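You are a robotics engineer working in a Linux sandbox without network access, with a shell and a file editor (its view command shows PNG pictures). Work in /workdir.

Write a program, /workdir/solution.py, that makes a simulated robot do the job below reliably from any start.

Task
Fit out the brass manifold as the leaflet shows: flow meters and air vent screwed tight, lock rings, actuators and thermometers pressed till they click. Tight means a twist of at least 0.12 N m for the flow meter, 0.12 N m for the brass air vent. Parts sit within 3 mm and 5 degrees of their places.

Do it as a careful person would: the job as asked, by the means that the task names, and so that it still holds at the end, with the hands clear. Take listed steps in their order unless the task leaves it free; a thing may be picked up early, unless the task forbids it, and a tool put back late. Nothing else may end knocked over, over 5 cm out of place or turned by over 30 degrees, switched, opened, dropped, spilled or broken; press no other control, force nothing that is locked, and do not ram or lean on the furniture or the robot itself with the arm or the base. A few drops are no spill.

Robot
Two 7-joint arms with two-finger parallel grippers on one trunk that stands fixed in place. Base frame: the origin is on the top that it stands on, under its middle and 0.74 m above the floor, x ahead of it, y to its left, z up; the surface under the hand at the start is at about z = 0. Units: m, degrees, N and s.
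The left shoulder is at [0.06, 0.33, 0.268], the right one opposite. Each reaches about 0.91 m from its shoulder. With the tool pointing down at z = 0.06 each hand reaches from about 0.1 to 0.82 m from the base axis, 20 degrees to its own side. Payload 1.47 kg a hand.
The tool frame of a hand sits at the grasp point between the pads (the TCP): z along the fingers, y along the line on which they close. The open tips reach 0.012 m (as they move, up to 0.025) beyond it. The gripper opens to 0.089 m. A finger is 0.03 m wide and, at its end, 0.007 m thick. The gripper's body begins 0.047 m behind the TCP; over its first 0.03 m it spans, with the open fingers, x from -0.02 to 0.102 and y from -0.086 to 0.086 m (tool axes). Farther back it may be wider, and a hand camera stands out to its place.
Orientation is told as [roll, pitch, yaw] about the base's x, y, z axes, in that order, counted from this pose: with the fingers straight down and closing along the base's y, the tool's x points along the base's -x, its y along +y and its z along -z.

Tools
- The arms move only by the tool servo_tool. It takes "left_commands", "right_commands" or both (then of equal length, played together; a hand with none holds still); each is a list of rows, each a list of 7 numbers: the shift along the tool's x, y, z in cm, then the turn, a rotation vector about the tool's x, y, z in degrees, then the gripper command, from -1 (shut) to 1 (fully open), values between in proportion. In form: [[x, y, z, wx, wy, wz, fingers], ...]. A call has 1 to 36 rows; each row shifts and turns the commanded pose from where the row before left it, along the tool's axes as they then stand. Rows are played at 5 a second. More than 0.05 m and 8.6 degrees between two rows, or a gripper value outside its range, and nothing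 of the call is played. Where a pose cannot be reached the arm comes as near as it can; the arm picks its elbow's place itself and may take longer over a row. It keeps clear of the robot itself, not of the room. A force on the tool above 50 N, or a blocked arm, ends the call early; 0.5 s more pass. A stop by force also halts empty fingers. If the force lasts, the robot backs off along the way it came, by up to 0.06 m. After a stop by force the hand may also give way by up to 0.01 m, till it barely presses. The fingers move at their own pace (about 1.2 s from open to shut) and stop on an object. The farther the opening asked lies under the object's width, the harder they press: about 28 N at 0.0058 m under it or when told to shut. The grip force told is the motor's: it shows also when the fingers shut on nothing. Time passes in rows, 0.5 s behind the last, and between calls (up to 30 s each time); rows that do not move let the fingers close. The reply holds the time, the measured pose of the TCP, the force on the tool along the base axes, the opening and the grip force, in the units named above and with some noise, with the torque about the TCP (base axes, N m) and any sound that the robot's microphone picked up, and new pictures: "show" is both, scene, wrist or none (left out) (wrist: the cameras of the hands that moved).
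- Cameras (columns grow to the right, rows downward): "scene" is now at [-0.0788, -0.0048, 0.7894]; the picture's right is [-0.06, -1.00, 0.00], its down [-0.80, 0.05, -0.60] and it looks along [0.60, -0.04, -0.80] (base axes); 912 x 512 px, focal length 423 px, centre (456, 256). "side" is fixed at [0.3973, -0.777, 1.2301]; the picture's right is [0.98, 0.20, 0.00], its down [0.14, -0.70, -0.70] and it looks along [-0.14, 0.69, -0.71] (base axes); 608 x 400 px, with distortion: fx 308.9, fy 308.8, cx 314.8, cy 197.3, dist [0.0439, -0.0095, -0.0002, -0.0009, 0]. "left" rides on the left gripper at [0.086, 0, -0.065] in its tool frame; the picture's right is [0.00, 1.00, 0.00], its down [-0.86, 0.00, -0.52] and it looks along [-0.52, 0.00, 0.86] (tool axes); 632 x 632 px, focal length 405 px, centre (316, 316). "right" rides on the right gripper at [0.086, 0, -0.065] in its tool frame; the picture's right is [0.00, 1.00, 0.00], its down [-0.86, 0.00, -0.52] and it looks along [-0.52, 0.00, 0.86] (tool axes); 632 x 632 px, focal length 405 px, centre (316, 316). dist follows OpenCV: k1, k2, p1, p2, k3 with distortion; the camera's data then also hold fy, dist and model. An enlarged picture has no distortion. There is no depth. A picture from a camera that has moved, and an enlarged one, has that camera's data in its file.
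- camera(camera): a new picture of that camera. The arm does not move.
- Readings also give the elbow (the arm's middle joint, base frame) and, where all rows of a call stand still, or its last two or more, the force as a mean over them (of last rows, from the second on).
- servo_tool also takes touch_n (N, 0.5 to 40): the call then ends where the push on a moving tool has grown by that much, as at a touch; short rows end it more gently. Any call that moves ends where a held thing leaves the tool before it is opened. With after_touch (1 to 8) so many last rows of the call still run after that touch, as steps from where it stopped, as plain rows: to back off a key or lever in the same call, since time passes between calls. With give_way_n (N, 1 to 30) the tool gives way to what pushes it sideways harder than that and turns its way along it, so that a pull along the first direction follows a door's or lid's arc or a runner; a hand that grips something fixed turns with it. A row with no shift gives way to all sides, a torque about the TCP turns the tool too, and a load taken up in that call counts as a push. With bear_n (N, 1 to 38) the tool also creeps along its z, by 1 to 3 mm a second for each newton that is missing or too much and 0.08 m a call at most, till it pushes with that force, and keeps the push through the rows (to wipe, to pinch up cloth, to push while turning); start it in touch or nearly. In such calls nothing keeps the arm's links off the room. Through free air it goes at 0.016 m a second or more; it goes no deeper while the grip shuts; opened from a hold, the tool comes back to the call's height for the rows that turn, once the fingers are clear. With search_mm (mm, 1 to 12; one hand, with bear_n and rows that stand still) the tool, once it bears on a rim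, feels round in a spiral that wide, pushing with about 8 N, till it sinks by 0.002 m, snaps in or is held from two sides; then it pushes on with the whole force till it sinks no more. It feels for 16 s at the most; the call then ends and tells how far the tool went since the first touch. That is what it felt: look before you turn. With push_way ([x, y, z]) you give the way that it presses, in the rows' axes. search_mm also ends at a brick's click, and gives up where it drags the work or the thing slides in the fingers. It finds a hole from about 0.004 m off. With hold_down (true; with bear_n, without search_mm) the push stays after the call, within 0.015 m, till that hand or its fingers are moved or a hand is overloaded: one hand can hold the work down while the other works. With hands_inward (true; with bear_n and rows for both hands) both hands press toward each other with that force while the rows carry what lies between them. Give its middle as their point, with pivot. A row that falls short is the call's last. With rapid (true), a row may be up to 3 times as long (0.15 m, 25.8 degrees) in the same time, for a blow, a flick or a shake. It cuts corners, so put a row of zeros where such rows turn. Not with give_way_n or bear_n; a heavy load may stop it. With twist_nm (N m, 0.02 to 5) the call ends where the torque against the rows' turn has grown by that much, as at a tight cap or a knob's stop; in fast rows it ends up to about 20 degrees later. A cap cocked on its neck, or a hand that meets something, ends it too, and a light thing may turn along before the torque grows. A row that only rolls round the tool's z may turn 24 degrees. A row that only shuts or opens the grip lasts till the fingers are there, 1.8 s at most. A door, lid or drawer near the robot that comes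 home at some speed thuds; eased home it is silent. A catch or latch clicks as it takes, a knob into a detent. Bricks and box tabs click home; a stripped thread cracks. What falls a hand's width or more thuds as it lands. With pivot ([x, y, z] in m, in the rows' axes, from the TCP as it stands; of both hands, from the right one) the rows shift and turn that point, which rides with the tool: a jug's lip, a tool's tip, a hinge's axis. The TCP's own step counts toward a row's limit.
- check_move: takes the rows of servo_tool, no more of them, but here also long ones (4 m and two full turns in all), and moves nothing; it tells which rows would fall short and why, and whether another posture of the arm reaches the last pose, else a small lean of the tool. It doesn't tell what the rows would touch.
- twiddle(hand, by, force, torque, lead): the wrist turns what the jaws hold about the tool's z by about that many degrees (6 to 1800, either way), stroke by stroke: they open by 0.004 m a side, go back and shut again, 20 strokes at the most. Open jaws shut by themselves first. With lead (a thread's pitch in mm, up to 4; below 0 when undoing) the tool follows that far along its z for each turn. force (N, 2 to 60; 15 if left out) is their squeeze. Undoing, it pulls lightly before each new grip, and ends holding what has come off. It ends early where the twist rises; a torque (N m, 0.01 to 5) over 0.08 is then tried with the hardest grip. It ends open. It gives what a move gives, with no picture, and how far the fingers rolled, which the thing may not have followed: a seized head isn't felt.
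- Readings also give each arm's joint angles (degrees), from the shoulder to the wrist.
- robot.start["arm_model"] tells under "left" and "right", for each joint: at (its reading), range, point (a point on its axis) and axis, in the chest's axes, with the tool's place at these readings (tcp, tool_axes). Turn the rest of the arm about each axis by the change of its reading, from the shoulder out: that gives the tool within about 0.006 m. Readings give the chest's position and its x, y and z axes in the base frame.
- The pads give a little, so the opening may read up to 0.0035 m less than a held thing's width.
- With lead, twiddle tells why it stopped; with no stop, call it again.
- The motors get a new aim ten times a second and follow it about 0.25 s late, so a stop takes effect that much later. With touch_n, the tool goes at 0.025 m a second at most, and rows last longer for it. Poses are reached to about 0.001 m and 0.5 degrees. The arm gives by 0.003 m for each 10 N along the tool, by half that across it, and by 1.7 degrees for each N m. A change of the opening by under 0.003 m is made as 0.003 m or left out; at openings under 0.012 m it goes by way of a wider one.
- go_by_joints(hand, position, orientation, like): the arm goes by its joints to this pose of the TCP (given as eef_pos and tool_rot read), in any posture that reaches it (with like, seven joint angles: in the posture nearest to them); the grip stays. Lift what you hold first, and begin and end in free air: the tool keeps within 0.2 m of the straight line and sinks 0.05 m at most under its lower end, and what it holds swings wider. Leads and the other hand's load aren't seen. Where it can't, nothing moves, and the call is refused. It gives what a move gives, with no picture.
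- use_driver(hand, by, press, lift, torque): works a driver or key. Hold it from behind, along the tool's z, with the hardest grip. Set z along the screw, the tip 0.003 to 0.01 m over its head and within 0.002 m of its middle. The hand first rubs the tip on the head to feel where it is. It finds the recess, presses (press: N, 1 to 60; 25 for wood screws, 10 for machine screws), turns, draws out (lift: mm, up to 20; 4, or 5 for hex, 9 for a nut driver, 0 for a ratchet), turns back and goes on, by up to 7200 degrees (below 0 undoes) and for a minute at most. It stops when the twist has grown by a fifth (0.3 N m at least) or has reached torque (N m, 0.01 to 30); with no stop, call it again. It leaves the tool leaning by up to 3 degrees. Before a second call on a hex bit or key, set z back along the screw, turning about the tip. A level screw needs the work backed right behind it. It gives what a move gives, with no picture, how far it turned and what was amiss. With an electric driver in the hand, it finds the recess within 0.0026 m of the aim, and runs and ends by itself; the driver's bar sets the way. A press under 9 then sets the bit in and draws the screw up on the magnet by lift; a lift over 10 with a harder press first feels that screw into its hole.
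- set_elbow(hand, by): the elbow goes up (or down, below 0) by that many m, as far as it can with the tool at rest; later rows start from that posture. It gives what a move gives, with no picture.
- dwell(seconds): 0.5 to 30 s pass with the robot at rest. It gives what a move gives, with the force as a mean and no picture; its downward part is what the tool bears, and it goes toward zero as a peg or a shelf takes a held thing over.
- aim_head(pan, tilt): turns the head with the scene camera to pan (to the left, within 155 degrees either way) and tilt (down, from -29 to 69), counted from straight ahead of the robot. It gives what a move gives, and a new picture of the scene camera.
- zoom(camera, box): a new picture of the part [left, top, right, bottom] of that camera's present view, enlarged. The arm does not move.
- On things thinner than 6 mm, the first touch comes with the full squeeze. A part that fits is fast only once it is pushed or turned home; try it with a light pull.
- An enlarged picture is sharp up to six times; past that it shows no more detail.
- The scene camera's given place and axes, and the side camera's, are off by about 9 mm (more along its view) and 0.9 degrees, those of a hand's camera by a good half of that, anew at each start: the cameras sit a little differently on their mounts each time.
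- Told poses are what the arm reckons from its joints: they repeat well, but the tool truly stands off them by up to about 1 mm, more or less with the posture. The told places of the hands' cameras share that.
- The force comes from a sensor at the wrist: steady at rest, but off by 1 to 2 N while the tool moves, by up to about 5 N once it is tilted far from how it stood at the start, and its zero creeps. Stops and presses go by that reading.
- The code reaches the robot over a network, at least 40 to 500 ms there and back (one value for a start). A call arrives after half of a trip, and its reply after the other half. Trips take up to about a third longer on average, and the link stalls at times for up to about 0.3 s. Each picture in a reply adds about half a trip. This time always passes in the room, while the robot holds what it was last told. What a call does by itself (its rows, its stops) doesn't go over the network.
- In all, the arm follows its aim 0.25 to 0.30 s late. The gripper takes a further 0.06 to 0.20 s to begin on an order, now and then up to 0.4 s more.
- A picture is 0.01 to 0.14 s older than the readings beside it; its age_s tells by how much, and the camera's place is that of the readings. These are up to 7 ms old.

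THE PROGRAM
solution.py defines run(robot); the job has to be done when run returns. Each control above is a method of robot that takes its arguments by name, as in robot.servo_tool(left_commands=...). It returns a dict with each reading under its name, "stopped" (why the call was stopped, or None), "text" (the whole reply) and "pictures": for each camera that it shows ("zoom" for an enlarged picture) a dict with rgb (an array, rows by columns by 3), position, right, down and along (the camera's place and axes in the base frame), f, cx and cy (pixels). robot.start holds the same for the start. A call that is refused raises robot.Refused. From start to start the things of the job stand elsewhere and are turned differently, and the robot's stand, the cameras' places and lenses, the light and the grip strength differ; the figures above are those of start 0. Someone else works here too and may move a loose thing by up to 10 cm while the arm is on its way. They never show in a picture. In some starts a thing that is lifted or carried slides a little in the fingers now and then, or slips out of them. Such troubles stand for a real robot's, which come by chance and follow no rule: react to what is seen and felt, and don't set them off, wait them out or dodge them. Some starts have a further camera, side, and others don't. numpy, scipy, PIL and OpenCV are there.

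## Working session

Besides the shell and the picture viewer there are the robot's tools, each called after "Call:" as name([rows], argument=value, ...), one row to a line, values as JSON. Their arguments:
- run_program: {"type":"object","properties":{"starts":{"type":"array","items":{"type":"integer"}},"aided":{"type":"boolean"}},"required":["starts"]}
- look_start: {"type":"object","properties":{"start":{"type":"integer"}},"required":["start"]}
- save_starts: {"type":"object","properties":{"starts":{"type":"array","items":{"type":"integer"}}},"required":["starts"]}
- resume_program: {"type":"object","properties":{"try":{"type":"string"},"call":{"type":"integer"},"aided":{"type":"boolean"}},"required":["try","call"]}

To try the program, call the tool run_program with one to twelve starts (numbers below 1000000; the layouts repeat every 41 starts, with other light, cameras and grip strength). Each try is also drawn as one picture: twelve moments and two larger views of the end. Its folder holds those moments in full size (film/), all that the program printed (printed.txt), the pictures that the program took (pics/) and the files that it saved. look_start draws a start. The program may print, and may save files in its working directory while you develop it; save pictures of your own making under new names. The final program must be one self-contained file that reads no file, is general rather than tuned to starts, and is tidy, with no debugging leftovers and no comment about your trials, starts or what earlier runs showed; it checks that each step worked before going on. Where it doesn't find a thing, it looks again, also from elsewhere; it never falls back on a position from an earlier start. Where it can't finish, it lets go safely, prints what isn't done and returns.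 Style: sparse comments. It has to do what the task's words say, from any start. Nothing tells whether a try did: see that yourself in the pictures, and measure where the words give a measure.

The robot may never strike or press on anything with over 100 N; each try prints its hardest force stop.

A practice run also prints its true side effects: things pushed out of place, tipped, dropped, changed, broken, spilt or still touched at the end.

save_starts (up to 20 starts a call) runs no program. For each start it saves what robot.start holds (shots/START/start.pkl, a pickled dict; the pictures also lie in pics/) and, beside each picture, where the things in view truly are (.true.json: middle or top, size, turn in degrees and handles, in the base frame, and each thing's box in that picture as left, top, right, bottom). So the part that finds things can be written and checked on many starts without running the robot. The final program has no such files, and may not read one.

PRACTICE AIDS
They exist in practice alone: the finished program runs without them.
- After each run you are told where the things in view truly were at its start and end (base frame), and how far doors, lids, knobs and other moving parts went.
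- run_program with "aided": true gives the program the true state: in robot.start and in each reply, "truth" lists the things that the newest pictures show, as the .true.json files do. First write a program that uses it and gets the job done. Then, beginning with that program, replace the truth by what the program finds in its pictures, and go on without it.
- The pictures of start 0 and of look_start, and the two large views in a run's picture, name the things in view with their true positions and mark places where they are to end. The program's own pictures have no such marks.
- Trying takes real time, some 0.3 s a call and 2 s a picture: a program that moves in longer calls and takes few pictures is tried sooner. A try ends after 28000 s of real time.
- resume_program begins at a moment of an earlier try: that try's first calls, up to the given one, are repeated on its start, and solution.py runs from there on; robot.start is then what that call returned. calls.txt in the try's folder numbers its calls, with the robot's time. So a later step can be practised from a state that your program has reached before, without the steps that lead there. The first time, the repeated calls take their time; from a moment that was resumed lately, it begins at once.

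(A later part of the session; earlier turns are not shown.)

Call:
run_program(starts=[49,50,51,52,53,54,55,56,57,145,147,155], aided=false)

```text
start 49: the program ran to its end; ended at 1198 s after 491 calls; force stops 0; side effects: none; picture: runs/022_start49/film.png
truly, at the start (base frame, m): red lock ring middle [0.6, -0.305, 0.019], turned 90.0 degrees; flow meter middle [0.61, -0.23, 0.05], turned 90.0 degrees; flow meter middle [0.55, -0.23, 0.05], turned 90.0 degrees; white actuator middle [0.445, 0.225, 0.039], turned 90.0 degrees; red lock ring middle [0.535, -0.305, 0.019], turned 90.0 degrees; red lock ring middle [0.47, -0.305, 0.019], turned 90.0 degrees; brass air vent middle [0.43, -0.23, 0.047], turned 90.0 degrees; flow meter middle [0.49, -0.23, 0.05], turned 90.0 degrees; white actuator middle [0.605, 0.225, 0.039], turned 90.0 degrees; red thermometer middle [0.59, 0.315, 0.036], turned 90.0 degrees; white actuator middle [0.525, 0.225, 0.039], turned 90.0 degrees; blue thermometer middle [0.51, 0.315, 0.036], turned 90.0 degrees; manifold leaflet middle [0.21, 0.043, 0.133], turned 103.0 degrees; brass manifold middle [0.52, -0.004, 0.061], turned 90.0 degrees; manifold kit board middle [0.52, 0.0, 0.019], turned 90.0 degrees
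truly, at the end (base frame, m): red lock ring middle [0.465, -0.05, 0.124], turned 125.0 degrees; flow meter middle [0.465, -0.05, 0.125], turned 139.0 degrees; flow meter middle [0.465, 0.0, 0.125], turned 119.0 degrees; white actuator middle [0.575, -0.05, 0.122], turned 66.0 degrees; red lock ring middle [0.465, 0.0, 0.124], turned 129.0 degrees; red lock ring middle [0.465, 0.05, 0.124], turned 123.0 degrees; brass air vent middle [0.465, 0.116, 0.122], turned 132.0 degrees; flow meter middle [0.465, 0.05, 0.125], turned 101.0 degrees; white actuator middle [0.575, 0.05, 0.122], turned 26.0 degrees; red thermometer middle [0.465, -0.116, 0.107], turned 49.0 degrees; white actuator middle [0.575, 0.0, 0.122], turned 30.0 degrees; blue thermometer middle [0.575, -0.116, 0.107], turned 52.0 degrees
The manifold is fitted out.

start 50: the program ran to its end; ended at 1063 s after 449 calls; force stops 0; side effects: none; picture: runs/022_start50/film.png
truly, at the start (base frame, m): red lock ring middle [0.65, -0.305, 0.019], turned 90.0 degrees; flow meter middle [0.66, -0.23, 0.05], turned 90.0 degrees; flow meter middle [0.6, -0.23, 0.05], turned 90.0 degrees; white actuator middle [0.495, 0.225, 0.039], turned 90.0 degrees; red lock ring middle [0.585, -0.305, 0.019], turned 90.0 degrees; red lock ring middle [0.52, -0.305, 0.019], turned 90.0 degrees; brass air vent middle [0.48, -0.23, 0.047], turned 90.0 degrees; flow meter middle [0.54, -0.23, 0.05], turned 90.0 degrees; white actuator middle [0.655, 0.225, 0.039], turned 90.0 degrees; red thermometer middle [0.64, 0.315, 0.036], turned 90.0 degrees; white actuator middle [0.575, 0.225, 0.039], turned 90.0 degrees; blue thermometer middle [0.56, 0.315, 0.036], turned 90.0 degrees; manifold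 leaflet middle [0.254, 0.026, 0.133], turned 90.0 degrees; brass manifold middle [0.57, -0.003, 0.061], turned 90.0 degrees; manifold kit board middle [0.57, 0.0, 0.019], turned 90.0 degrees
truly, at the end (base frame, m): red lock ring middle [0.515, -0.051, 0.124], turned 132.0 degrees; flow meter middle [0.515, -0.051, 0.125], turned 133.0 degrees; flow meter middle [0.515, -0.001, 0.125], turned 122.0 degrees; white actuator middle [0.625, -0.05, 0.122], turned 76.0 degrees; red lock ring middle [0.515, -0.001, 0.124], turned 118.0 degrees; red lock ring middle [0.515, 0.049, 0.124], turned 118.0 degrees; brass air vent middle [0.515, 0.115, 0.122], turned 123.0 degrees; flow meter middle [0.515, 0.049, 0.125], turned 143.0 degrees; white actuator middle [0.625, 0.05, 0.122], turned 31.0 degrees; red thermometer middle [0.516, -0.117, 0.107], turned 55.0 degrees; white actuator middle [0.625, 0.0, 0.122], turned 30.0 degrees; blue thermometer middle [0.626, -0.116, 0.107], turned 89.0 degrees
The manifold is fitted out.

start 51: the program ran to its end; ended at 1123 s after 495 calls; force stops 0; side effects: none; picture: runs/022_start51/film.png
truly, at the start (base frame, m): red lock ring middle [0.65, -0.305, 0.019], turned 90.0 degrees; flow meter middle [0.66, -0.23, 0.05], turned 90.0 degrees; flow meter middle [0.6, -0.23, 0.05], turned 90.0 degrees; white actuator middle [0.495, 0.225, 0.039], turned 90.0 degrees; red lock ring middle [0.585, -0.305, 0.019], turned 90.0 degrees; red lock ring middle [0.52, -0.305, 0.019], turned 90.0 degrees; brass air vent middle [0.48, -0.23, 0.047], turned 90.0 degrees; flow meter middle [0.54, -0.23, 0.05], turned 90.0 degrees; white actuator middle [0.655, 0.225, 0.039], turned 90.0 degrees; red thermometer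 middle [0.64, 0.315, 0.036], turned 90.0 degrees; white actuator middle [0.575, 0.225, 0.039], turned 90.0 degrees; blue thermometer middle [0.56, 0.315, 0.036], turned 90.0 degrees; manifold leaflet middle [0.255, 0.038, 0.133], turned 82.0 degrees; brass manifold middle [0.57, -0.004, 0.061], turned 90.0 degrees; manifold kit board middle [0.57, 0.0, 0.019], turned 90.0 degrees
truly, at the end (base frame, m): red lock ring middle [0.515, -0.05, 0.124], turned 123.0 degrees; flow meter middle [0.515, -0.05, 0.125], turned 142.0 degrees; flow meter middle [0.515, 0.0, 0.125], turned 124.0 degrees; white actuator middle [0.625, -0.05, 0.122], turned 78.0 degrees; red lock ring middle [0.515, 0.0, 0.124], turned 122.0 degrees; red lock ring middle [0.515, 0.05, 0.124], turned 121.0 degrees; brass air vent middle [0.515, 0.116, 0.122], turned -169.0 degrees; flow meter middle [0.515, 0.05, 0.125], turned 141.0 degrees; white actuator middle [0.625, 0.05, 0.122], turned 26.0 degrees; red thermometer middle [0.515, -0.116, 0.107], turned 51.0 degrees; white actuator middle [0.625, 0.0, 0.122], turned 34.0 degrees; blue thermometer middle [0.625, -0.116, 0.107], turned 77.0 degrees
Setback: the lock ring is no longer where it was.
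Setback: the air vent slipped out of the fingers.
The manifold is fitted out.

start 52: the program ran to its end; ended at 1001 s after 404 calls; force stops 0; side effects: none; picture: runs/022_start52/film.png
truly, at the start (base frame, m): red lock ring middle [0.65, -0.305, 0.019], turned 90.0 degrees; flow meter middle [0.66, -0.23, 0.05], turned 90.0 degrees; flow meter middle [0.6, -0.23, 0.05], turned 90.0 degrees; white actuator middle [0.495, 0.225, 0.039], turned 90.0 degrees; red lock ring middle [0.585, -0.305, 0.019], turned 90.0 degrees; red lock ring middle [0.52, -0.305, 0.019], turned 90.0 degrees; brass air vent middle [0.48, -0.23, 0.047], turned 90.0 degrees; flow meter middle [0.54, -0.23, 0.05], turned 90.0 degrees; white actuator middle [0.655, 0.225, 0.039], turned 90.0 degrees; red thermometer middle [0.64, 0.315, 0.036], turned 90.0 degrees; white actuator middle [0.575, 0.225, 0.039], turned 90.0 degrees; blue thermometer middle [0.56, 0.315, 0.036], turned 90.0 degrees; manifold leaflet middle [0.248, -0.052, 0.133], turned 81.0 degrees; brass manifold middle [0.57, -0.003, 0.061], turned 90.0 degrees; manifold kit board middle [0.57, 0.0, 0.019], turned 90.0 degrees
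truly, at the end (base frame, m): red lock ring middle [0.515, -0.05, 0.124], turned 122.0 degrees; flow meter middle [0.515, -0.05, 0.125], turned 133.0 degrees; flow meter middle [0.515, 0.0, 0.125], turned 124.0 degrees; white actuator middle [0.625, -0.05, 0.122], turned 75.0 degrees; red lock ring middle [0.515, 0.0, 0.124], turned 126.0 degrees; red lock ring middle [0.515, 0.05, 0.124], turned 131.0 degrees; brass air vent middle [0.515, 0.116, 0.122], turned 118.0 degrees; flow meter middle [0.515, 0.05, 0.125], turned 99.0 degrees; white actuator middle [0.625, 0.05, 0.122], turned 31.0 degrees; red thermometer middle [0.515, -0.116, 0.107], turned 54.0 degrees; white actuator middle [0.625, 0.0, 0.122], turned 32.0 degrees; blue thermometer middle [0.625, -0.116, 0.107], turned 92.0 degrees
The manifold is fitted out.

start 53: the program ran to its end; ended at 1102 s after 452 calls; force stops 0; side effects: none; picture: runs/022_start53/film.png
truly, at the start (base frame, m): red lock ring middle [0.6, -0.305, 0.019], turned 90.0 degrees; flow meter middle [0.61, -0.23, 0.05], turned 90.0 degrees; flow meter middle [0.55, -0.23, 0.05], turned 90.0 degrees; white actuator middle [0.445, 0.225, 0.039], turned 90.0 degrees; red lock ring middle [0.535, -0.305, 0.019], turned 90.0 degrees; red lock ring middle [0.47, -0.305, 0.019], turned 90.0 degrees; brass air vent middle [0.43, -0.23, 0.047], turned 90.0 degrees; flow meter middle [0.49, -0.23, 0.05], turned 90.0 degrees; white actuator middle [0.605, 0.225, 0.039], turned 90.0 degrees; red thermometer middle [0.59, 0.315, 0.036], turned 90.0 degrees; white actuator middle [0.525, 0.225, 0.039], turned 90.0 degrees; blue thermometer middle [0.51, 0.315, 0.036], turned 90.0 degrees; brass manifold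 middle [0.52, -0.004, 0.061], turned 90.0 degrees; manifold leaflet middle [0.206, 0.046, 0.133], turned 102.0 degrees; manifold kit board middle [0.52, 0.0, 0.019], turned 90.0 degrees
truly, at the end (base frame, m): red lock ring middle [0.465, -0.05, 0.124], turned 126.0 degrees; flow meter middle [0.465, -0.05, 0.125], turned 135.0 degrees; flow meter middle [0.465, 0.0, 0.125], turned 119.0 degrees; white actuator middle [0.575, -0.05, 0.122], turned 68.0 degrees; red lock ring middle [0.465, 0.0, 0.124], turned 124.0 degrees; red lock ring middle [0.465, 0.05, 0.124], turned 124.0 degrees; brass air vent middle [0.465, 0.116, 0.122], turned 127.0 degrees; flow meter middle [0.465, 0.05, 0.125], turned 140.0 degrees; white actuator middle [0.575, 0.05, 0.122], turned 30.0 degrees; red thermometer middle [0.465, -0.116, 0.107], turned 42.0 degrees; white actuator middle [0.575, 0.0, 0.122], turned 36.0 degrees; blue thermometer middle [0.575, -0.116, 0.107], turned 54.0 degrees
The manifold is fitted out.

start 54: the program ran to its end; ended at 1174 s after 444 calls; force stops 0; side effects: none; picture: runs/022_start54/film.png
truly, at the start (base frame, m): red lock ring middle [0.55, -0.305, 0.019], turned 90.0 degrees; flow meter middle [0.56, -0.23, 0.05], turned 90.0 degrees; flow meter middle [0.5, -0.23, 0.05], turned 90.0 degrees; white actuator middle [0.395, 0.225, 0.039], turned 90.0 degrees; red lock ring middle [0.485, -0.305, 0.019], turned 90.0 degrees; red lock ring middle [0.42, -0.305, 0.019], turned 90.0 degrees; brass air vent middle [0.38, -0.23, 0.047], turned 90.0 degrees; flow meter middle [0.44, -0.23, 0.05], turned 90.0 degrees; white actuator middle [0.555, 0.225, 0.039], turned 90.0 degrees; red thermometer middle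 [0.54, 0.315, 0.036], turned 90.0 degrees; white actuator middle [0.475, 0.225, 0.039], turned 90.0 degrees; blue thermometer middle [0.46, 0.315, 0.036], turned 90.0 degrees; manifold leaflet middle [0.217, -0.056, 0.133], turned 90.0 degrees; brass manifold middle [0.47, -0.003, 0.061], turned 90.0 degrees; manifold kit board middle [0.47, 0.0, 0.019], turned 90.0 degrees
truly, at the end (base frame, m): red lock ring middle [0.415, -0.05, 0.124], turned 131.0 degrees; flow meter middle [0.415, -0.05, 0.125], turned 134.0 degrees; flow meter middle [0.415, 0.0, 0.125], turned 118.0 degrees; white actuator middle [0.525, -0.05, 0.122], turned 65.0 degrees; red lock ring middle [0.415, 0.0, 0.124], turned 129.0 degrees; red lock ring middle [0.415, 0.05, 0.124], turned 152.0 degrees; brass air vent middle [0.414, 0.116, 0.122], turned 128.0 degrees; flow meter middle [0.415, 0.05, 0.125], turned 105.0 degrees; white actuator middle [0.525, 0.05, 0.122], turned 33.0 degrees; red thermometer middle [0.415, -0.116, 0.107], turned 49.0 degrees; white actuator middle [0.525, 0.0, 0.122], turned 34.0 degrees; blue thermometer middle [0.525, -0.116, 0.107], turned 52.0 degrees
Setback: the lock ring is no longer where it was.
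The manifold is fitted out.

start 55: the program ran to its end; ended at 1085 s after 461 calls; force stops 0; side effects: none; picture: runs/022_start55/film.png
truly, at the start (base frame, m): red lock ring middle [0.55, -0.305, 0.019], turned 90.0 degrees; flow meter middle [0.56, -0.23, 0.05], turned 90.0 degrees; flow meter middle [0.5, -0.23, 0.05], turned 90.0 degrees; white actuator middle [0.395, 0.225, 0.039], turned 90.0 degrees; red lock ring middle [0.485, -0.305, 0.019], turned 90.0 degrees; red lock ring middle [0.42, -0.305, 0.019], turned 90.0 degrees; brass air vent middle [0.38, -0.23, 0.047], turned 90.0 degrees; flow meter middle [0.44, -0.23, 0.05], turned 90.0 degrees; white actuator middle [0.555, 0.225, 0.039], turned 90.0 degrees; red thermometer middle [0.54, 0.315, 0.036], turned 90.0 degrees; white actuator middle [0.475, 0.225, 0.039], turned 90.0 degrees; blue thermometer middle [0.46, 0.315, 0.036], turned 90.0 degrees; brass manifold middle [0.47, -0.003, 0.061], turned 90.0 degrees; manifold leaflet middle [0.19, -0.023, 0.133], turned 96.0 degrees; manifold kit board middle [0.47, 0.0, 0.019], turned 90.0 degrees
truly, at the end (base frame, m): red lock ring middle [0.415, -0.05, 0.124], turned 134.0 degrees; flow meter middle [0.415, -0.05, 0.125], turned 136.0 degrees; flow meter middle [0.415, 0.0, 0.125], turned 120.0 degrees; white actuator middle [0.525, -0.05, 0.122], turned 63.0 degrees; red lock ring middle [0.415, 0.0, 0.124], turned 120.0 degrees; red lock ring middle [0.415, 0.05, 0.124], turned 140.0 degrees; brass air vent middle [0.415, 0.116, 0.122], turned 128.0 degrees; flow meter middle [0.415, 0.05, 0.125], turned 106.0 degrees; white actuator middle [0.525, 0.05, 0.122], turned 32.0 degrees; red thermometer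 middle [0.416, -0.116, 0.107], turned 47.0 degrees; white actuator middle [0.525, 0.0, 0.122], turned 39.0 degrees; blue thermometer middle [0.526, -0.116, 0.107], turned 52.0 degrees
The manifold is fitted out.

start 56: the program ran to its end; ended at 1040 s after 450 calls; force stops 0; side effects: none; picture: runs/022_start56/film.png
truly, at the start (base frame, m): red lock ring middle [0.65, -0.305, 0.019], turned 90.0 degrees; flow meter middle [0.66, -0.23, 0.05], turned 90.0 degrees; flow meter middle [0.6, -0.23, 0.05], turned 90.0 degrees; white actuator middle [0.495, 0.225, 0.039], turned 90.0 degrees; red lock ring middle [0.585, -0.305, 0.019], turned 90.0 degrees; red lock ring middle [0.52, -0.305, 0.019], turned 90.0 degrees; brass air vent middle [0.48, -0.23, 0.047], turned 90.0 degrees; flow meter middle [0.54, -0.23, 0.05], turned 90.0 degrees; white actuator middle [0.655, 0.225, 0.039], turned 90.0 degrees; red thermometer middle [0.64, 0.315, 0.036], turned 90.0 degrees; white actuator middle [0.575, 0.225, 0.039], turned 90.0 degrees; blue thermometer middle [0.56, 0.315, 0.036], turned 90.0 degrees; manifold leaflet middle [0.255, 0.06, 0.133], turned 100.0 degrees; brass manifold middle [0.57, -0.003, 0.061], turned 90.0 degrees; manifold kit board middle [0.57, 0.0, 0.019], turned 90.0 degrees
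truly, at the end (base frame, m): red lock ring middle [0.515, -0.05, 0.124], turned 128.0 degrees; flow meter middle [0.515, -0.05, 0.125], turned 138.0 degrees; flow meter middle [0.515, 0.0, 0.125], turned 119.0 degrees; white actuator middle [0.625, -0.05, 0.122], turned 78.0 degrees; red lock ring middle [0.515, 0.0, 0.124], turned 132.0 degrees; red lock ring middle [0.515, 0.05, 0.124], turned 125.0 degrees; brass air vent middle [0.514, 0.116, 0.122], turned 119.0 degrees; flow meter middle [0.515, 0.05, 0.125], turned 144.0 degrees; white actuator middle [0.625, 0.05, 0.122], turned 27.0 degrees; red thermometer middle [0.515, -0.116, 0.107], turned 56.0 degrees; white actuator middle [0.625, 0.0, 0.122], turned 30.0 degrees; blue thermometer middle [0.625, -0.116, 0.107], turned 95.0 degrees
The manifold is fitted out.

start 57: the program ran to its end; ended at 1095 s after 432 calls; force stops 0; side effects: none; picture: runs/022_start57/film.png
truly, at the start (base frame, m): red lock ring middle [0.65, -0.305, 0.019], turned 90.0 degrees; flow meter middle [0.66, -0.23, 0.05], turned 90.0 degrees; flow meter middle [0.6, -0.23, 0.05], turned 90.0 degrees; white actuator middle [0.495, 0.225, 0.039], turned 90.0 degrees; red lock ring middle [0.585, -0.305, 0.019], turned 90.0 degrees; red lock ring middle [0.52, -0.305, 0.019], turned 90.0 degrees; brass air vent middle [0.48, -0.23, 0.047], turned 90.0 degrees; flow meter middle [0.54, -0.23, 0.05], turned 90.0 degrees; white actuator middle [0.655, 0.225, 0.039], turned 90.0 degrees; red thermometer middle [0.64, 0.315, 0.036], turned 90.0 degrees; white actuator middle [0.575, 0.225, 0.039], turned 90.0 degrees; blue thermometer middle [0.56, 0.315, 0.036], turned 90.0 degrees; manifold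 leaflet middle [0.259, 0.013, 0.133], turned 77.0 degrees; brass manifold middle [0.57, -0.003, 0.061], turned 90.0 degrees; manifold kit board middle [0.57, 0.0, 0.019], turned 90.0 degrees
truly, at the end (base frame, m): red lock ring middle [0.515, -0.05, 0.124], turned 123.0 degrees; flow meter middle [0.515, -0.05, 0.125], turned 135.0 degrees; flow meter middle [0.515, 0.0, 0.125], turned 120.0 degrees; white actuator middle [0.625, -0.05, 0.122], turned 70.0 degrees; red lock ring middle [0.515, 0.0, 0.124], turned 132.0 degrees; red lock ring middle [0.515, 0.05, 0.124], turned 131.0 degrees; brass air vent middle [0.515, 0.116, 0.122], turned 120.0 degrees; flow meter middle [0.515, 0.05, 0.125], turned 141.0 degrees; white actuator middle [0.625, 0.05, 0.122], turned 29.0 degrees; red thermometer middle [0.515, -0.116, 0.107], turned 46.0 degrees; white actuator middle [0.625, 0.0, 0.122], turned 28.0 degrees; blue thermometer middle [0.625, -0.116, 0.107], turned 85.0 degrees
The manifold is fitted out.

start 145: the program ran to its end; ended at 1138 s after 504 calls; force stops 0; side effects: none; picture: runs/022_start145/film.png
truly, at the start (base frame, m): red lock ring middle [0.75, -0.305, 0.019], turned 90.0 degrees; flow meter middle [0.76, -0.23, 0.05], turned 90.0 degrees; flow meter middle [0.7, -0.23, 0.05], turned 90.0 degrees; white actuator middle [0.595, 0.225, 0.039], turned 90.0 degrees; red lock ring middle [0.685, -0.305, 0.019], turned 90.0 degrees; red lock ring middle [0.62, -0.305, 0.019], turned 90.0 degrees; brass air vent middle [0.58, -0.23, 0.047], turned 90.0 degrees; flow meter middle [0.64, -0.23, 0.05], turned 90.0 degrees; white actuator middle [0.755, 0.225, 0.039], turned 90.0 degrees; red thermometer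 middle [0.74, 0.315, 0.036], turned 90.0 degrees; white actuator middle [0.675, 0.225, 0.039], turned 90.0 degrees; blue thermometer middle [0.66, 0.315, 0.036], turned 90.0 degrees; manifold leaflet middle [0.389, 0.073, 0.133], turned 83.0 degrees
truly, at the end (base frame, m): red lock ring middle [0.615, -0.05, 0.124], turned 105.0 degrees; flow meter middle [0.615, -0.05, 0.125], turned 96.0 degrees; flow meter middle [0.615, 0.0, 0.125], turned 121.0 degrees; white actuator middle [0.725, -0.05, 0.122], turned 87.0 degrees; red lock ring middle [0.615, 0.0, 0.124], turned 118.0 degrees; red lock ring middle [0.615, 0.05, 0.124], turned 121.0 degrees; brass air vent middle [0.615, 0.116, 0.122], turned 125.0 degrees; flow meter middle [0.615, 0.05, 0.125], turned 135.0 degrees; white actuator middle [0.725, 0.05, 0.122], turned 26.0 degrees; red thermometer middle [0.615, -0.116, 0.107], turned 42.0 degrees; white actuator middle [0.725, 0.0, 0.122], turned 33.0 degrees; blue thermometer middle [0.725, -0.116, 0.107], turned 35.0 degrees; manifold leaflet middle [0.389, 0.073, 0.133], turned 83.0 degrees
Setback: the actuator slipped out of the fingers.
Setback: the actuator slipped out of the fingers.
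The manifold is fitted out.

start 147: the program ran to its end; ended at 1100 s after 491 calls; force stops 0; side effects: none; picture: runs/022_start147/film.png
truly, at the start (base frame, m): red lock ring middle [0.75, -0.305, 0.019], turned 90.0 degrees; flow meter middle [0.76, -0.23, 0.05], turned 90.0 degrees; flow meter middle [0.7, -0.23, 0.05], turned 90.0 degrees; white actuator middle [0.595, 0.225, 0.039], turned 90.0 degrees; red lock ring middle [0.685, -0.305, 0.019], turned 90.0 degrees; red lock ring middle [0.62, -0.305, 0.019], turned 90.0 degrees; brass air vent middle [0.58, -0.23, 0.047], turned 90.0 degrees; flow meter middle [0.64, -0.23, 0.05], turned 90.0 degrees; white actuator middle [0.755, 0.225, 0.039], turned 90.0 degrees; red thermometer middle [0.74, 0.315, 0.036], turned 90.0 degrees; white actuator middle [0.675, 0.225, 0.039], turned 90.0 degrees; blue thermometer middle [0.66, 0.315, 0.036], turned 90.0 degrees
truly, at the end (base frame, m): red lock ring middle [0.615, -0.05, 0.124], turned 123.0 degrees; flow meter middle [0.615, -0.05, 0.125], turned 96.0 degrees; flow meter middle [0.615, 0.0, 0.125], turned 125.0 degrees; white actuator middle [0.725, -0.05, 0.122], turned 93.0 degrees; red lock ring middle [0.615, 0.0, 0.124], turned 131.0 degrees; red lock ring middle [0.615, 0.05, 0.124], turned 112.0 degrees; brass air vent middle [0.615, 0.116, 0.122], turned 120.0 degrees; flow meter middle [0.615, 0.05, 0.125], turned 136.0 degrees; white actuator middle [0.725, 0.05, 0.122], turned 32.0 degrees; red thermometer middle [0.615, -0.116, 0.107], turned 40.0 degrees; white actuator middle [0.725, 0.0, 0.122], turned 34.0 degrees; blue thermometer middle [0.725, -0.116, 0.107], turned 89.0 degrees; manifold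 leaflet middle [0.389, -0.071, 0.133], turned 95.0 degrees
The manifold is fitted out.

start 155: the program ran to its end; ended at 1141 s after 425 calls; force stops 0; side effects: none; picture: runs/022_start155/film.png
truly, at the start (base frame, m): red lock ring middle [0.746, 0.103, 0.019], turned 135.0 degrees; flow meter middle [0.7, 0.163, 0.05], turned 135.0 degrees; flow meter middle [0.658, 0.12, 0.05], turned 135.0 degrees; white actuator middle [0.262, 0.368, 0.039], turned 135.0 degrees; red lock ring middle [0.7, 0.057, 0.019], turned 135.0 degrees; red lock ring middle [0.654, 0.011, 0.019], turned 135.0 degrees; brass air vent middle [0.573, 0.035, 0.047], turned 135.0 degrees; flow meter middle [0.615, 0.078, 0.05], turned 135.0 degrees; white actuator middle [0.375, 0.481, 0.039], turned 135.0 degrees; red thermometer middle [0.301, 0.534, 0.036], turned 135.0 degrees; white actuator middle [0.318, 0.424, 0.039], turned 135.0 degrees; blue thermometer middle [0.244, 0.477, 0.036], turned 135.0 degrees; brass manifold middle [0.476, 0.259, 0.061], turned 135.0 degrees; manifold kit board middle [0.474, 0.262, 0.019], turned 135.0 degrees
truly, at the end (base frame, m): red lock ring middle [0.47, 0.187, 0.124], turned 139.0 degrees; flow meter middle [0.47, 0.187, 0.125], turned 87.0 degrees; flow meter middle [0.435, 0.223, 0.125], turned 133.0 degrees; white actuator middle [0.548, 0.265, 0.122], turned 0.0 degrees; red lock ring middle [0.435, 0.223, 0.124], turned 149.0 degrees; red lock ring middle [0.4, 0.258, 0.124], turned 149.0 degrees; brass air vent middle [0.353, 0.305, 0.122], turned 165.0 degrees; flow meter middle [0.4, 0.258, 0.125], turned 135.0 degrees; white actuator middle [0.477, 0.336, 0.122], turned 82.0 degrees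; red thermometer middle [0.517, 0.141, 0.107], turned 66.0 degrees; white actuator middle [0.513, 0.3, 0.122], turned 91.0 degrees; blue thermometer middle [0.595, 0.218, 0.107], turned 78.0 degrees; brass manifold middle [0.476, 0.259, 0.061], turned 135.0 degrees; manifold kit board middle [0.474, 0.262, 0.019], turned 135.0 degrees
The manifold is fitted out.
```

View /workdir/runs/022_start145/film.png

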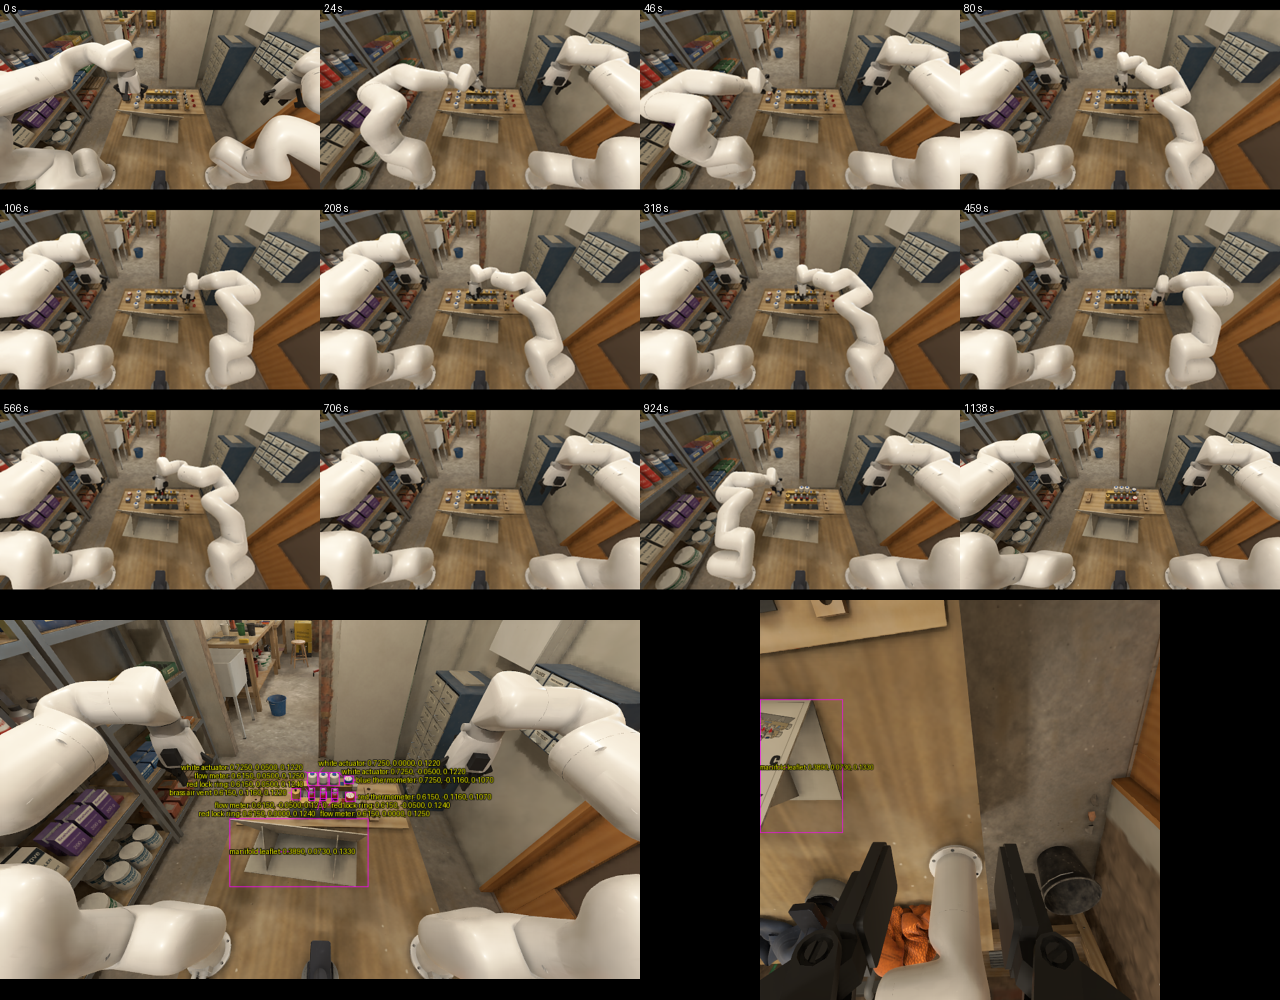

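View /workdir/runs/022_start51/film.png

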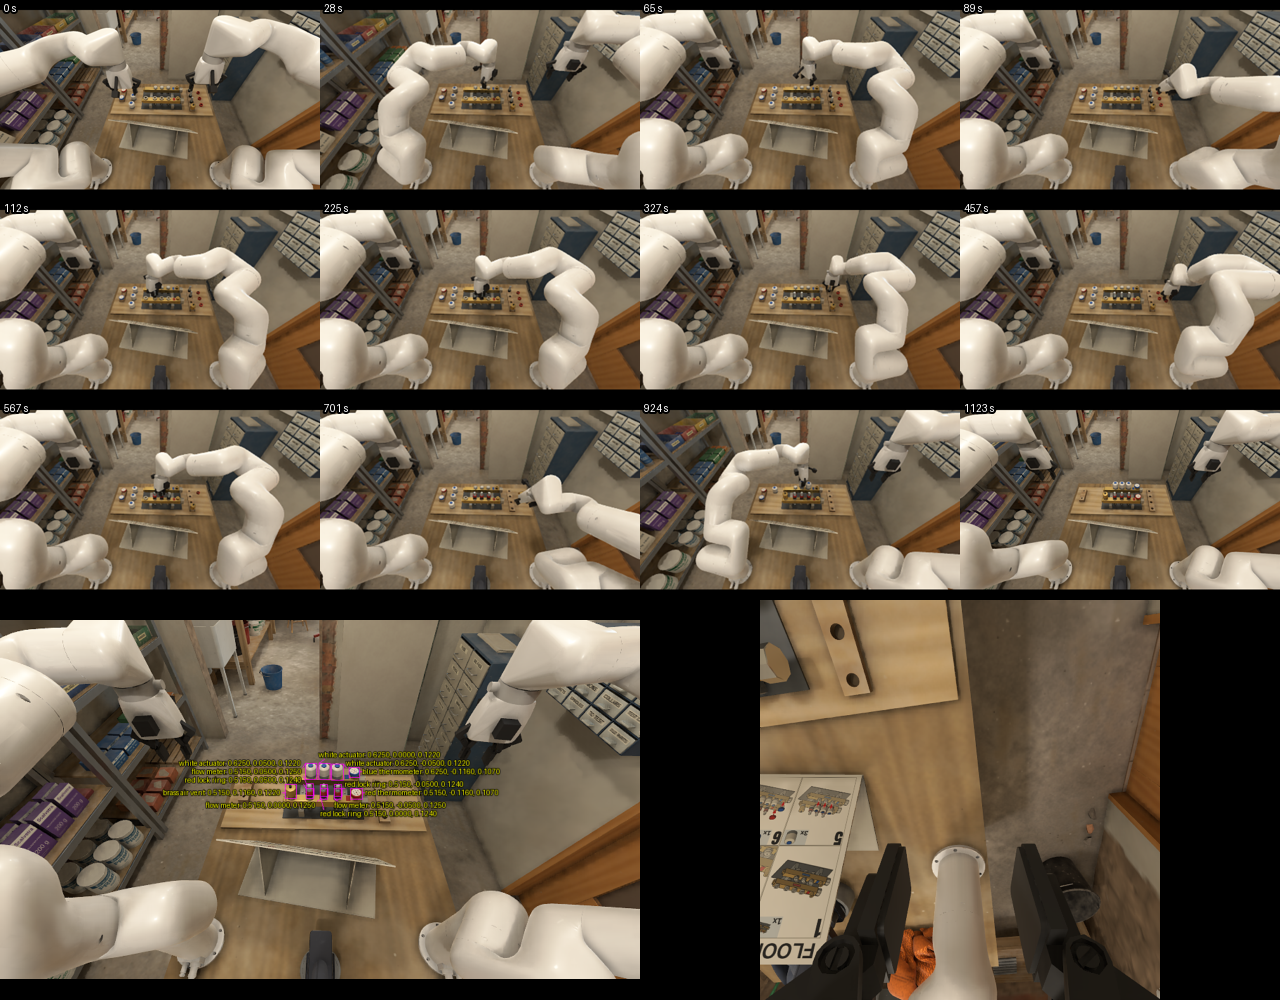

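```bash
cd /workdir && ls runs/022_start145 runs/022_start145/film && cat runs/022_start145/printed.txt && head -5 runs/022_start145/calls.txt && grep -c . runs/022_start145/calls.txt && grep -n -i "twiddle" runs/022_start145/calls.txt | cut -c1-300
```

```text
runs/022_start145:
calls.txt
film
film.png
pics
printed.txt
solution.py

runs/022_start145/film:
00_0s.png
01_24s.png
02_46s.png
03_80s.png
04_106s.png
05_208s.png
06_318s.png
07_459s.png
08_566s.png
09_706s.png
10_924s.png
11_1138s.png
Setback: the actuator slipped out of the fingers.
Setback: the actuator slipped out of the fingers.
The manifold is fitted out.
1 2.4 s servo_tool
2 6.5 s go_by_joints
3 8.7 s servo_tool
4 12.7 s go_by_joints
5 14.8 s servo_tool
504
49:49 186.4 s twiddle
50:50 207.7 s twiddle
74:74 318.1 s twiddle
102:102 436.0 s twiddle
280:280 790.0 s twiddle
```

```bash
cd /workdir && ls -d runs/*/log.txt | sed 's#_start.*##' | sort | uniq -c; echo; grep -h -i "twiddle" runs/*/log.txt | cut -c1-420 | tail -6; echo; grep -h -i -o "the twist[^|;]*" runs/*/log.txt | sed -E 's/[0-9]{2,} degrees/N degrees/g' | sort | uniq -c | sort -rn | head -20
```

```text
      3 runs/010
     12 runs/011
      4 runs/012
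      4 runs/013
     12 runs/014
      4 runs/016
      4 runs/017
      3 runs/021


     38 the twist at the wrist rose to the torque asked for  1.0
     15 the twist at the wrist rose to the torque asked for  10.0
     14 the twist at the wrist rose to the torque asked for  11.0
     11 the twist at the wrist rose to the torque asked for  1039.0
     10 the twist at the wrist rose to the torque asked for  20.0
     10 the twist at the wrist rose to the torque asked for  1041.0
     10 the twist at the wrist rose to the torque asked for  1031.0
     10 the twist at the wrist rose to the torque asked for  1030.0
      8 the twist at the wrist rose to the torque asked for  1029.0
      8 the twist at the wrist rose to the torque asked for  1028.0
      7 the twist at the wrist rose to the torque asked for  2.0
      5 the twist at the wrist rose to the torque asked for  1040.0
      3 the twist at the wrist rose to the torque asked for  21.0
      2 the twist at the wrist rose to the torque asked for  1048.0
      1 the twist at the wrist rose to the torque asked for  63.0
      1 the twist at the wrist rose to the torque asked for  133.0
      1 the twist at the wrist rose to the torque asked for  1060.0
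      1 the twist at the wrist rose to the torque asked for  1059.0
      1 the twist at the wrist rose to the torque asked for  1049.0
      1 the twist at the wrist rose to the torque asked for  1038.0
```

```bash
cd /workdir && cat dev/z_dev.py | head -80; cmp solution.py runs/022_start145/solution.py && cmp solution.py dev/final_candidate3.py && echo same; grep -n -i -E "open\(|pickle|truth|debug|TODO|start [0-9]|trial|import " solution.py
```

```text
# ================================================================ development logging
import pickle, time, traceback
np.set_printoptions(precision=1, suppress=True, linewidth=220)
LOG = open('log.txt', 'w', buffering=1)
REC = []
NAMES = {'flow meter': 'flow meter', 'lock ring': 'red lock ring', 'air vent': 'brass air vent', 'actuator': 'white actuator',
         'red thermometer': 'red thermometer', 'blue thermometer': 'blue thermometer'}
_job = [None]
def log(*a): print('%6.1f' % _job[0].arms[0].readings['t'], *a, file=LOG)
def fr(f): return (f.p.copy(), f.R.copy())
def truth_near(arm, kind, p):
    T = [t for t in arm.readings.get('truth', []) if t['name'] == NAMES[kind.name]]
    return min(T, key=lambda t: np.linalg.norm(t['centre'] - p)) if T else None
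_call = Arm.call
def call(self, control, **k):
    try:
        r = _call(self, control, **k)
    except Setback:
        log('     >> heard', self.readings.get('heard'), self.readings.get('stopped'))
        raise
    finally:
        R = self.readings
        rows = k.get(self.hand + '_commands')
        extra = ''
        if self.part and 'truth' in R:
            p = (self.told * self.hold)(self.part.kind.shape.middle); t = truth_near(self, self.part.kind, p)
            if t: extra = 'true-believed %s tilt %s' % ((t['centre'] - p) * 1000, t['tilt'])
        log(' ', self.hand[0], control[:5], len(rows) if rows else '', {a: b for a, b in k.items() if a in ('touch_n', 'by', 'bear_n', 'twist_nm')} or '', 'p', self.tool.p * 1000,
            'F', self.force, 'M%.2f' % self.read('moment')[2], 'w%.1f' % (1000 * self.read('grip_width')), 'q', self.read('joint angles').round().astype(int), extra)
    if r['stopped'] or 'heard' in r or control == 'twiddle': log('     >>', (r['stopped'] or '')[:110], r.get('heard', ''), r.get('fingers rolled', ''))
    if 'search_mm' in k: log(r['text'][:400])
    return r
Arm.call = call
_look = Arm.look
def look(self):
    v = _look(self)
    who = [f.name for f in traceback.extract_stack()][-4:-1]
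    REC.append(dict(hand=self.hand, t=self.readings['t'], who=who, told=fr(self.told), kit=fr(self.kit), eye=fr(self.eye), width=float(self.read('grip_width')),
                    held=self.part and (self.part.kind.name, fr(self.hold)), truth=self.readings.get('truth'), png=cv2.imencode('.jpg', v.rgb[..., ::-1], [cv2.IMWRITE_JPEG_QUALITY, 97, cv2.IMWRITE_JPEG_SAMPLING_FACTOR, cv2.IMWRITE_JPEG_SAMPLING_FACTOR_444])[1],
                    f=v.focal, parts=[(p.kind.name, p.state, fr(p.frame)) for p in self.world.parts], wood=self.world.wood))
    log('VIEW', len(REC) - 1, who)
    return v
Arm.look = look
def gdesc(k, g):
    lean = np.degrees(np.arctan2(g.R[2, 0], -g.R[2, 2])); v = g.local(k.pinch * UP)
    return 'lean %.0f w%.0f%s' % (lean, 1000 * g.width, ' ends' * int(abs(g.R[2, 1]) > 0.7))
def desc(x):
    if isinstance(x, Kind): return x.name
    if isinstance(x, Frame): return '%s t%.0f' % (x.p * 1000, x.tilt)
    if isinstance(x, Arm): return x.hand
    if isinstance(x, Part): return '%s %s' % (x.kind.name, desc(x.frame))
    return ''
def truth_of(part):
    arm = _job[0].arms[0]; p = arm.kit(part.middle); t = truth_near(arm, part.kind, p)
    return t and 'true-believed %s true tilt %s' % ((t['centre'] - p) @ arm.kit.R * 1000, t['tilt'])
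def wrapm(cls, name, after=None):
    f = getattr(cls, name)
    def g(self, *a, **k):
        t = time.process_time()
        if not after: log('==', name, *[desc(x) for x in a], *([gdesc(a[0].kind, a[2]), 'open %.0f' % (1000 * a[3])] if name == 'pick' else []))
        try: r = f(self, *a, **k)
        except Setback as e:
            if name == 'fit' or name == 'prepare': log('SETBACK', e)
            raise
        if after:
            text = after(self, a, r)
            if text is not None: log('==', name, '%.1fs' % (time.process_time() - t), text)
        return r
    setattr(cls, name, g)
for n in ('prepare', 'fit', 'pick', 'insert', 'press', 'screw', 'approach', 'set_down'): wrapm(Job, n, (lambda s, a, r: a and desc(a[0]) or None) if n == 'set_down' else None)
wrapm(Arm, 'repose'); wrapm(Arm, 'feel_for_hole')
wrapm(Job, 'calibrate', lambda s, a, r: (a[0].hand, a[0].kit.p * 1000, np.degrees(turn_of(a[0].kit.R)).round(2).tolist()))
wrapm(Job, 'plan_relay', lambda s, a, r: r and desc(r[1]) or 'none')
wrapm(World, 'align', lambda s, a, r: r is not None and '%s %s' % (r[:3] * 1000, np.degrees(r[3:])))
SURE = {}; _last = [0]
_match = World.match
def match(self, kind, *a):
    r = _match(self, kind, *a); _last[0] = max(_last[0], r[1]); return r
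same
2:import collections
3:import contextlib
4:import functools
5:import itertools
7:import cv2
8:import numpy as np
9:from scipy.spatial.transform import Rotation
```

```bash
cd /workdir && grep -h -A1 " twidd" runs/01[1-7]*/log.txt | grep ">>" | sed -E 's/^ *[0-9.]+ +>> *//; s/ +[-0-9.]+ *$//' | sort | uniq -c | sort -rn; echo; for d in runs/014_*; do echo -n "$(grep -c -i -E '>>.*(snap|click)' $d/log.txt) "; done; echo; grep -h -i -E '>>.*(snap|click|crack)' runs/014_*/log.txt | sed -E 's/^ *[0-9.]+ +>> *//; s/[0-9.]+/N/g' | sort | uniq -c | sort -rn | head
```

```text
    142 the twist at the wrist rose to the torque asked for
     32 1060.0
     28 1070.0
     21 1050.0
     12 the jaws are shut, and hold nothing
      1 1090.0

8 8 9 8 8 8 8 8 8 8 8 8 
     86 snap 
      9 stopped in row N (left hand): the force on the tool changed by as much as was asked; the commanded pose now li snap 
      1 stopped in row N (right hand): the force on the tool changed by as much as was asked; the commanded pose now l snap 
      1 heard snap stopped in row N (left hand): the held thing left the tool; the commanded pose is now the measured one
```

```bash
cd /workdir && ls runs | sed 's/_start.*//;s/_resume.*//' | sort | uniq -c | tr '\n' ';'; echo; for d in runs/00*; do echo "$d truth-use:$(grep -c truth $d/solution.py 2>/dev/null) lines:$(wc -l < $d/solution.py) calls:$(wc -l < $d/calls.txt) last:$(tail -1 $d/calls.txt) | $(tail -1 $d/printed.txt | cut -c1-150)"; done
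```

```text
      1 004;      1 005;      1 006;      1 007;      1 008;      6 009;      3 010;     12 011;      4 012;      4 013;     12 014;     11 015;      4 016;      4 017;     11 018;      1 019;      1 020;      3 021;     12 022;
runs/004_start32 truth-use: lines: calls: last: | 
runs/005_start2 truth-use:1 lines:12 calls:6 last:6 0.5 s zoom | ['Refused', 'start']
runs/006_start0 truth-use:0 lines:75 calls:49 last:49 57.9 s camera |   dwell left t 57.7 p [0.4711, 0.2499, 0.1993] r [0.2, -0.1, 59.6] F [-0.1, -0.1, 0.0] M [0.01, 0.01, -0.01] w 0.0889 gf 0.1 q [111.9, -75.7, -68.1, 1
runs/007_start0 truth-use:0 lines:136 calls:194 last:194 259.2 s servo_tool | back left t 256.4 p [0.5397, 0.3157, 0.0647] r [-0.3, -0.2, 179.9] F [-0.3, 0.1, 0.0] M [-0.01, -0.04, 0.01] w 0.0407 gf 27.3 q [-21.5, 17.9, 23.6, 12
runs/008_start3 truth-use:13 lines:147 calls:137 last:137 408.6 s camera |     truth [('red thermometer', [0.415, -0.117, 0.113], 0.0, 1), ('blue thermometer', [0.46, 0.315, 0.036], 90.0, 0)]
runs/009_start0 truth-use:3 lines:123 calls:113 last:113 196.6 s servo_tool | real 280.63642954826355
runs/009_start13 truth-use:3 lines:123 calls:113 last:113 197.8 s servo_tool | real 274.56793546676636
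runs/009_start5 truth-use:3 lines:123 calls:112 last:112 203.8 s servo_tool | real 287.3031930923462
runs/009_start6 truth-use:3 lines:123 calls:112 last:112 183.3 s servo_tool | real 258.32934951782227
runs/009_start7 truth-use:3 lines:123 calls:114 last:114 192.1 s servo_tool | real 283.7851138114929
runs/009_start8 truth-use:3 lines:123 calls:113 last:113 167.0 s servo_tool | real 228.7412612438202bash: runs/004_start32/solution.py: No such file or directory
bash: runs/004_start32/calls.txt: No such file or directory
tail: cannot open 'runs/004_start32/calls.txt' for reading: No such file or directory
tail: cannot open 'runs/004_start32/printed.txt' for reading: No such file or directory
```

```bash
cd /workdir && for d in runs/015* runs/018* runs/022*; do echo "$d: $(grep -c slipped $d/printed.txt) slips | $(tail -1 $d/printed.txt | cut -c1-110)"; done
```

```text
runs/015_start29: 1 slips | The manifold is fitted out.
runs/015_start30: 0 slips | The manifold is fitted out.
runs/015_start33: 0 slips | The manifold is fitted out.
runs/015_start34: 0 slips | The manifold is fitted out.
runs/015_start37: 0 slips | The manifold is fitted out.
runs/015_start38: 0 slips | The manifold is fitted out.
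runs/015_start39: 0 slips | The manifold is fitted out.
runs/015_start40: 0 slips | The manifold is fitted out.
runs/015_start58: 0 slips | Not done: the blue thermometer on the RETURN bar, -116 mm from the middle loop.
runs/015_start73: 0 slips | The manifold is fitted out.
runs/015_start76: 0 slips | The manifold is fitted out.
runs/018_start104: 0 slips | The manifold is fitted out.
runs/018_start114: 1 slips | Not done: the blue thermometer on the RETURN bar, -116 mm from the middle loop.
runs/018_start117: 0 slips | The manifold is fitted out.
runs/018_start41: 0 slips | The manifold is fitted out.
runs/018_start42: 0 slips | The manifold is fitted out.
runs/018_start43: 2 slips | The manifold is fitted out.
runs/018_start44: 2 slips | The manifold is fitted out.
runs/018_start45: 1 slips | The manifold is fitted out.
runs/018_start46: 0 slips | The manifold is fitted out.
runs/018_start47: 0 slips | The manifold is fitted out.
runs/018_start48: 1 slips | The manifold is fitted out.
runs/022_start145: 2 slips | The manifold is fitted out.
runs/022_start147: 0 slips | The manifold is fitted out.
runs/022_start155: 0 slips | The manifold is fitted out.
runs/022_start49: 0 slips | The manifold is fitted out.
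runs/022_start50: 0 slips | The manifold is fitted out.
runs/022_start51: 1 slips | The manifold is fitted out.
runs/022_start52: 0 slips | The manifold is fitted out.
runs/022_start53: 0 slips | The manifold is fitted out.
runs/022_start54: 0 slips | The manifold is fitted out.
runs/022_start55: 0 slips | The manifold is fitted out.
runs/022_start56: 0 slips | The manifold is fitted out.
runs/022_start57: 0 slips | The manifold is fitted out.
```

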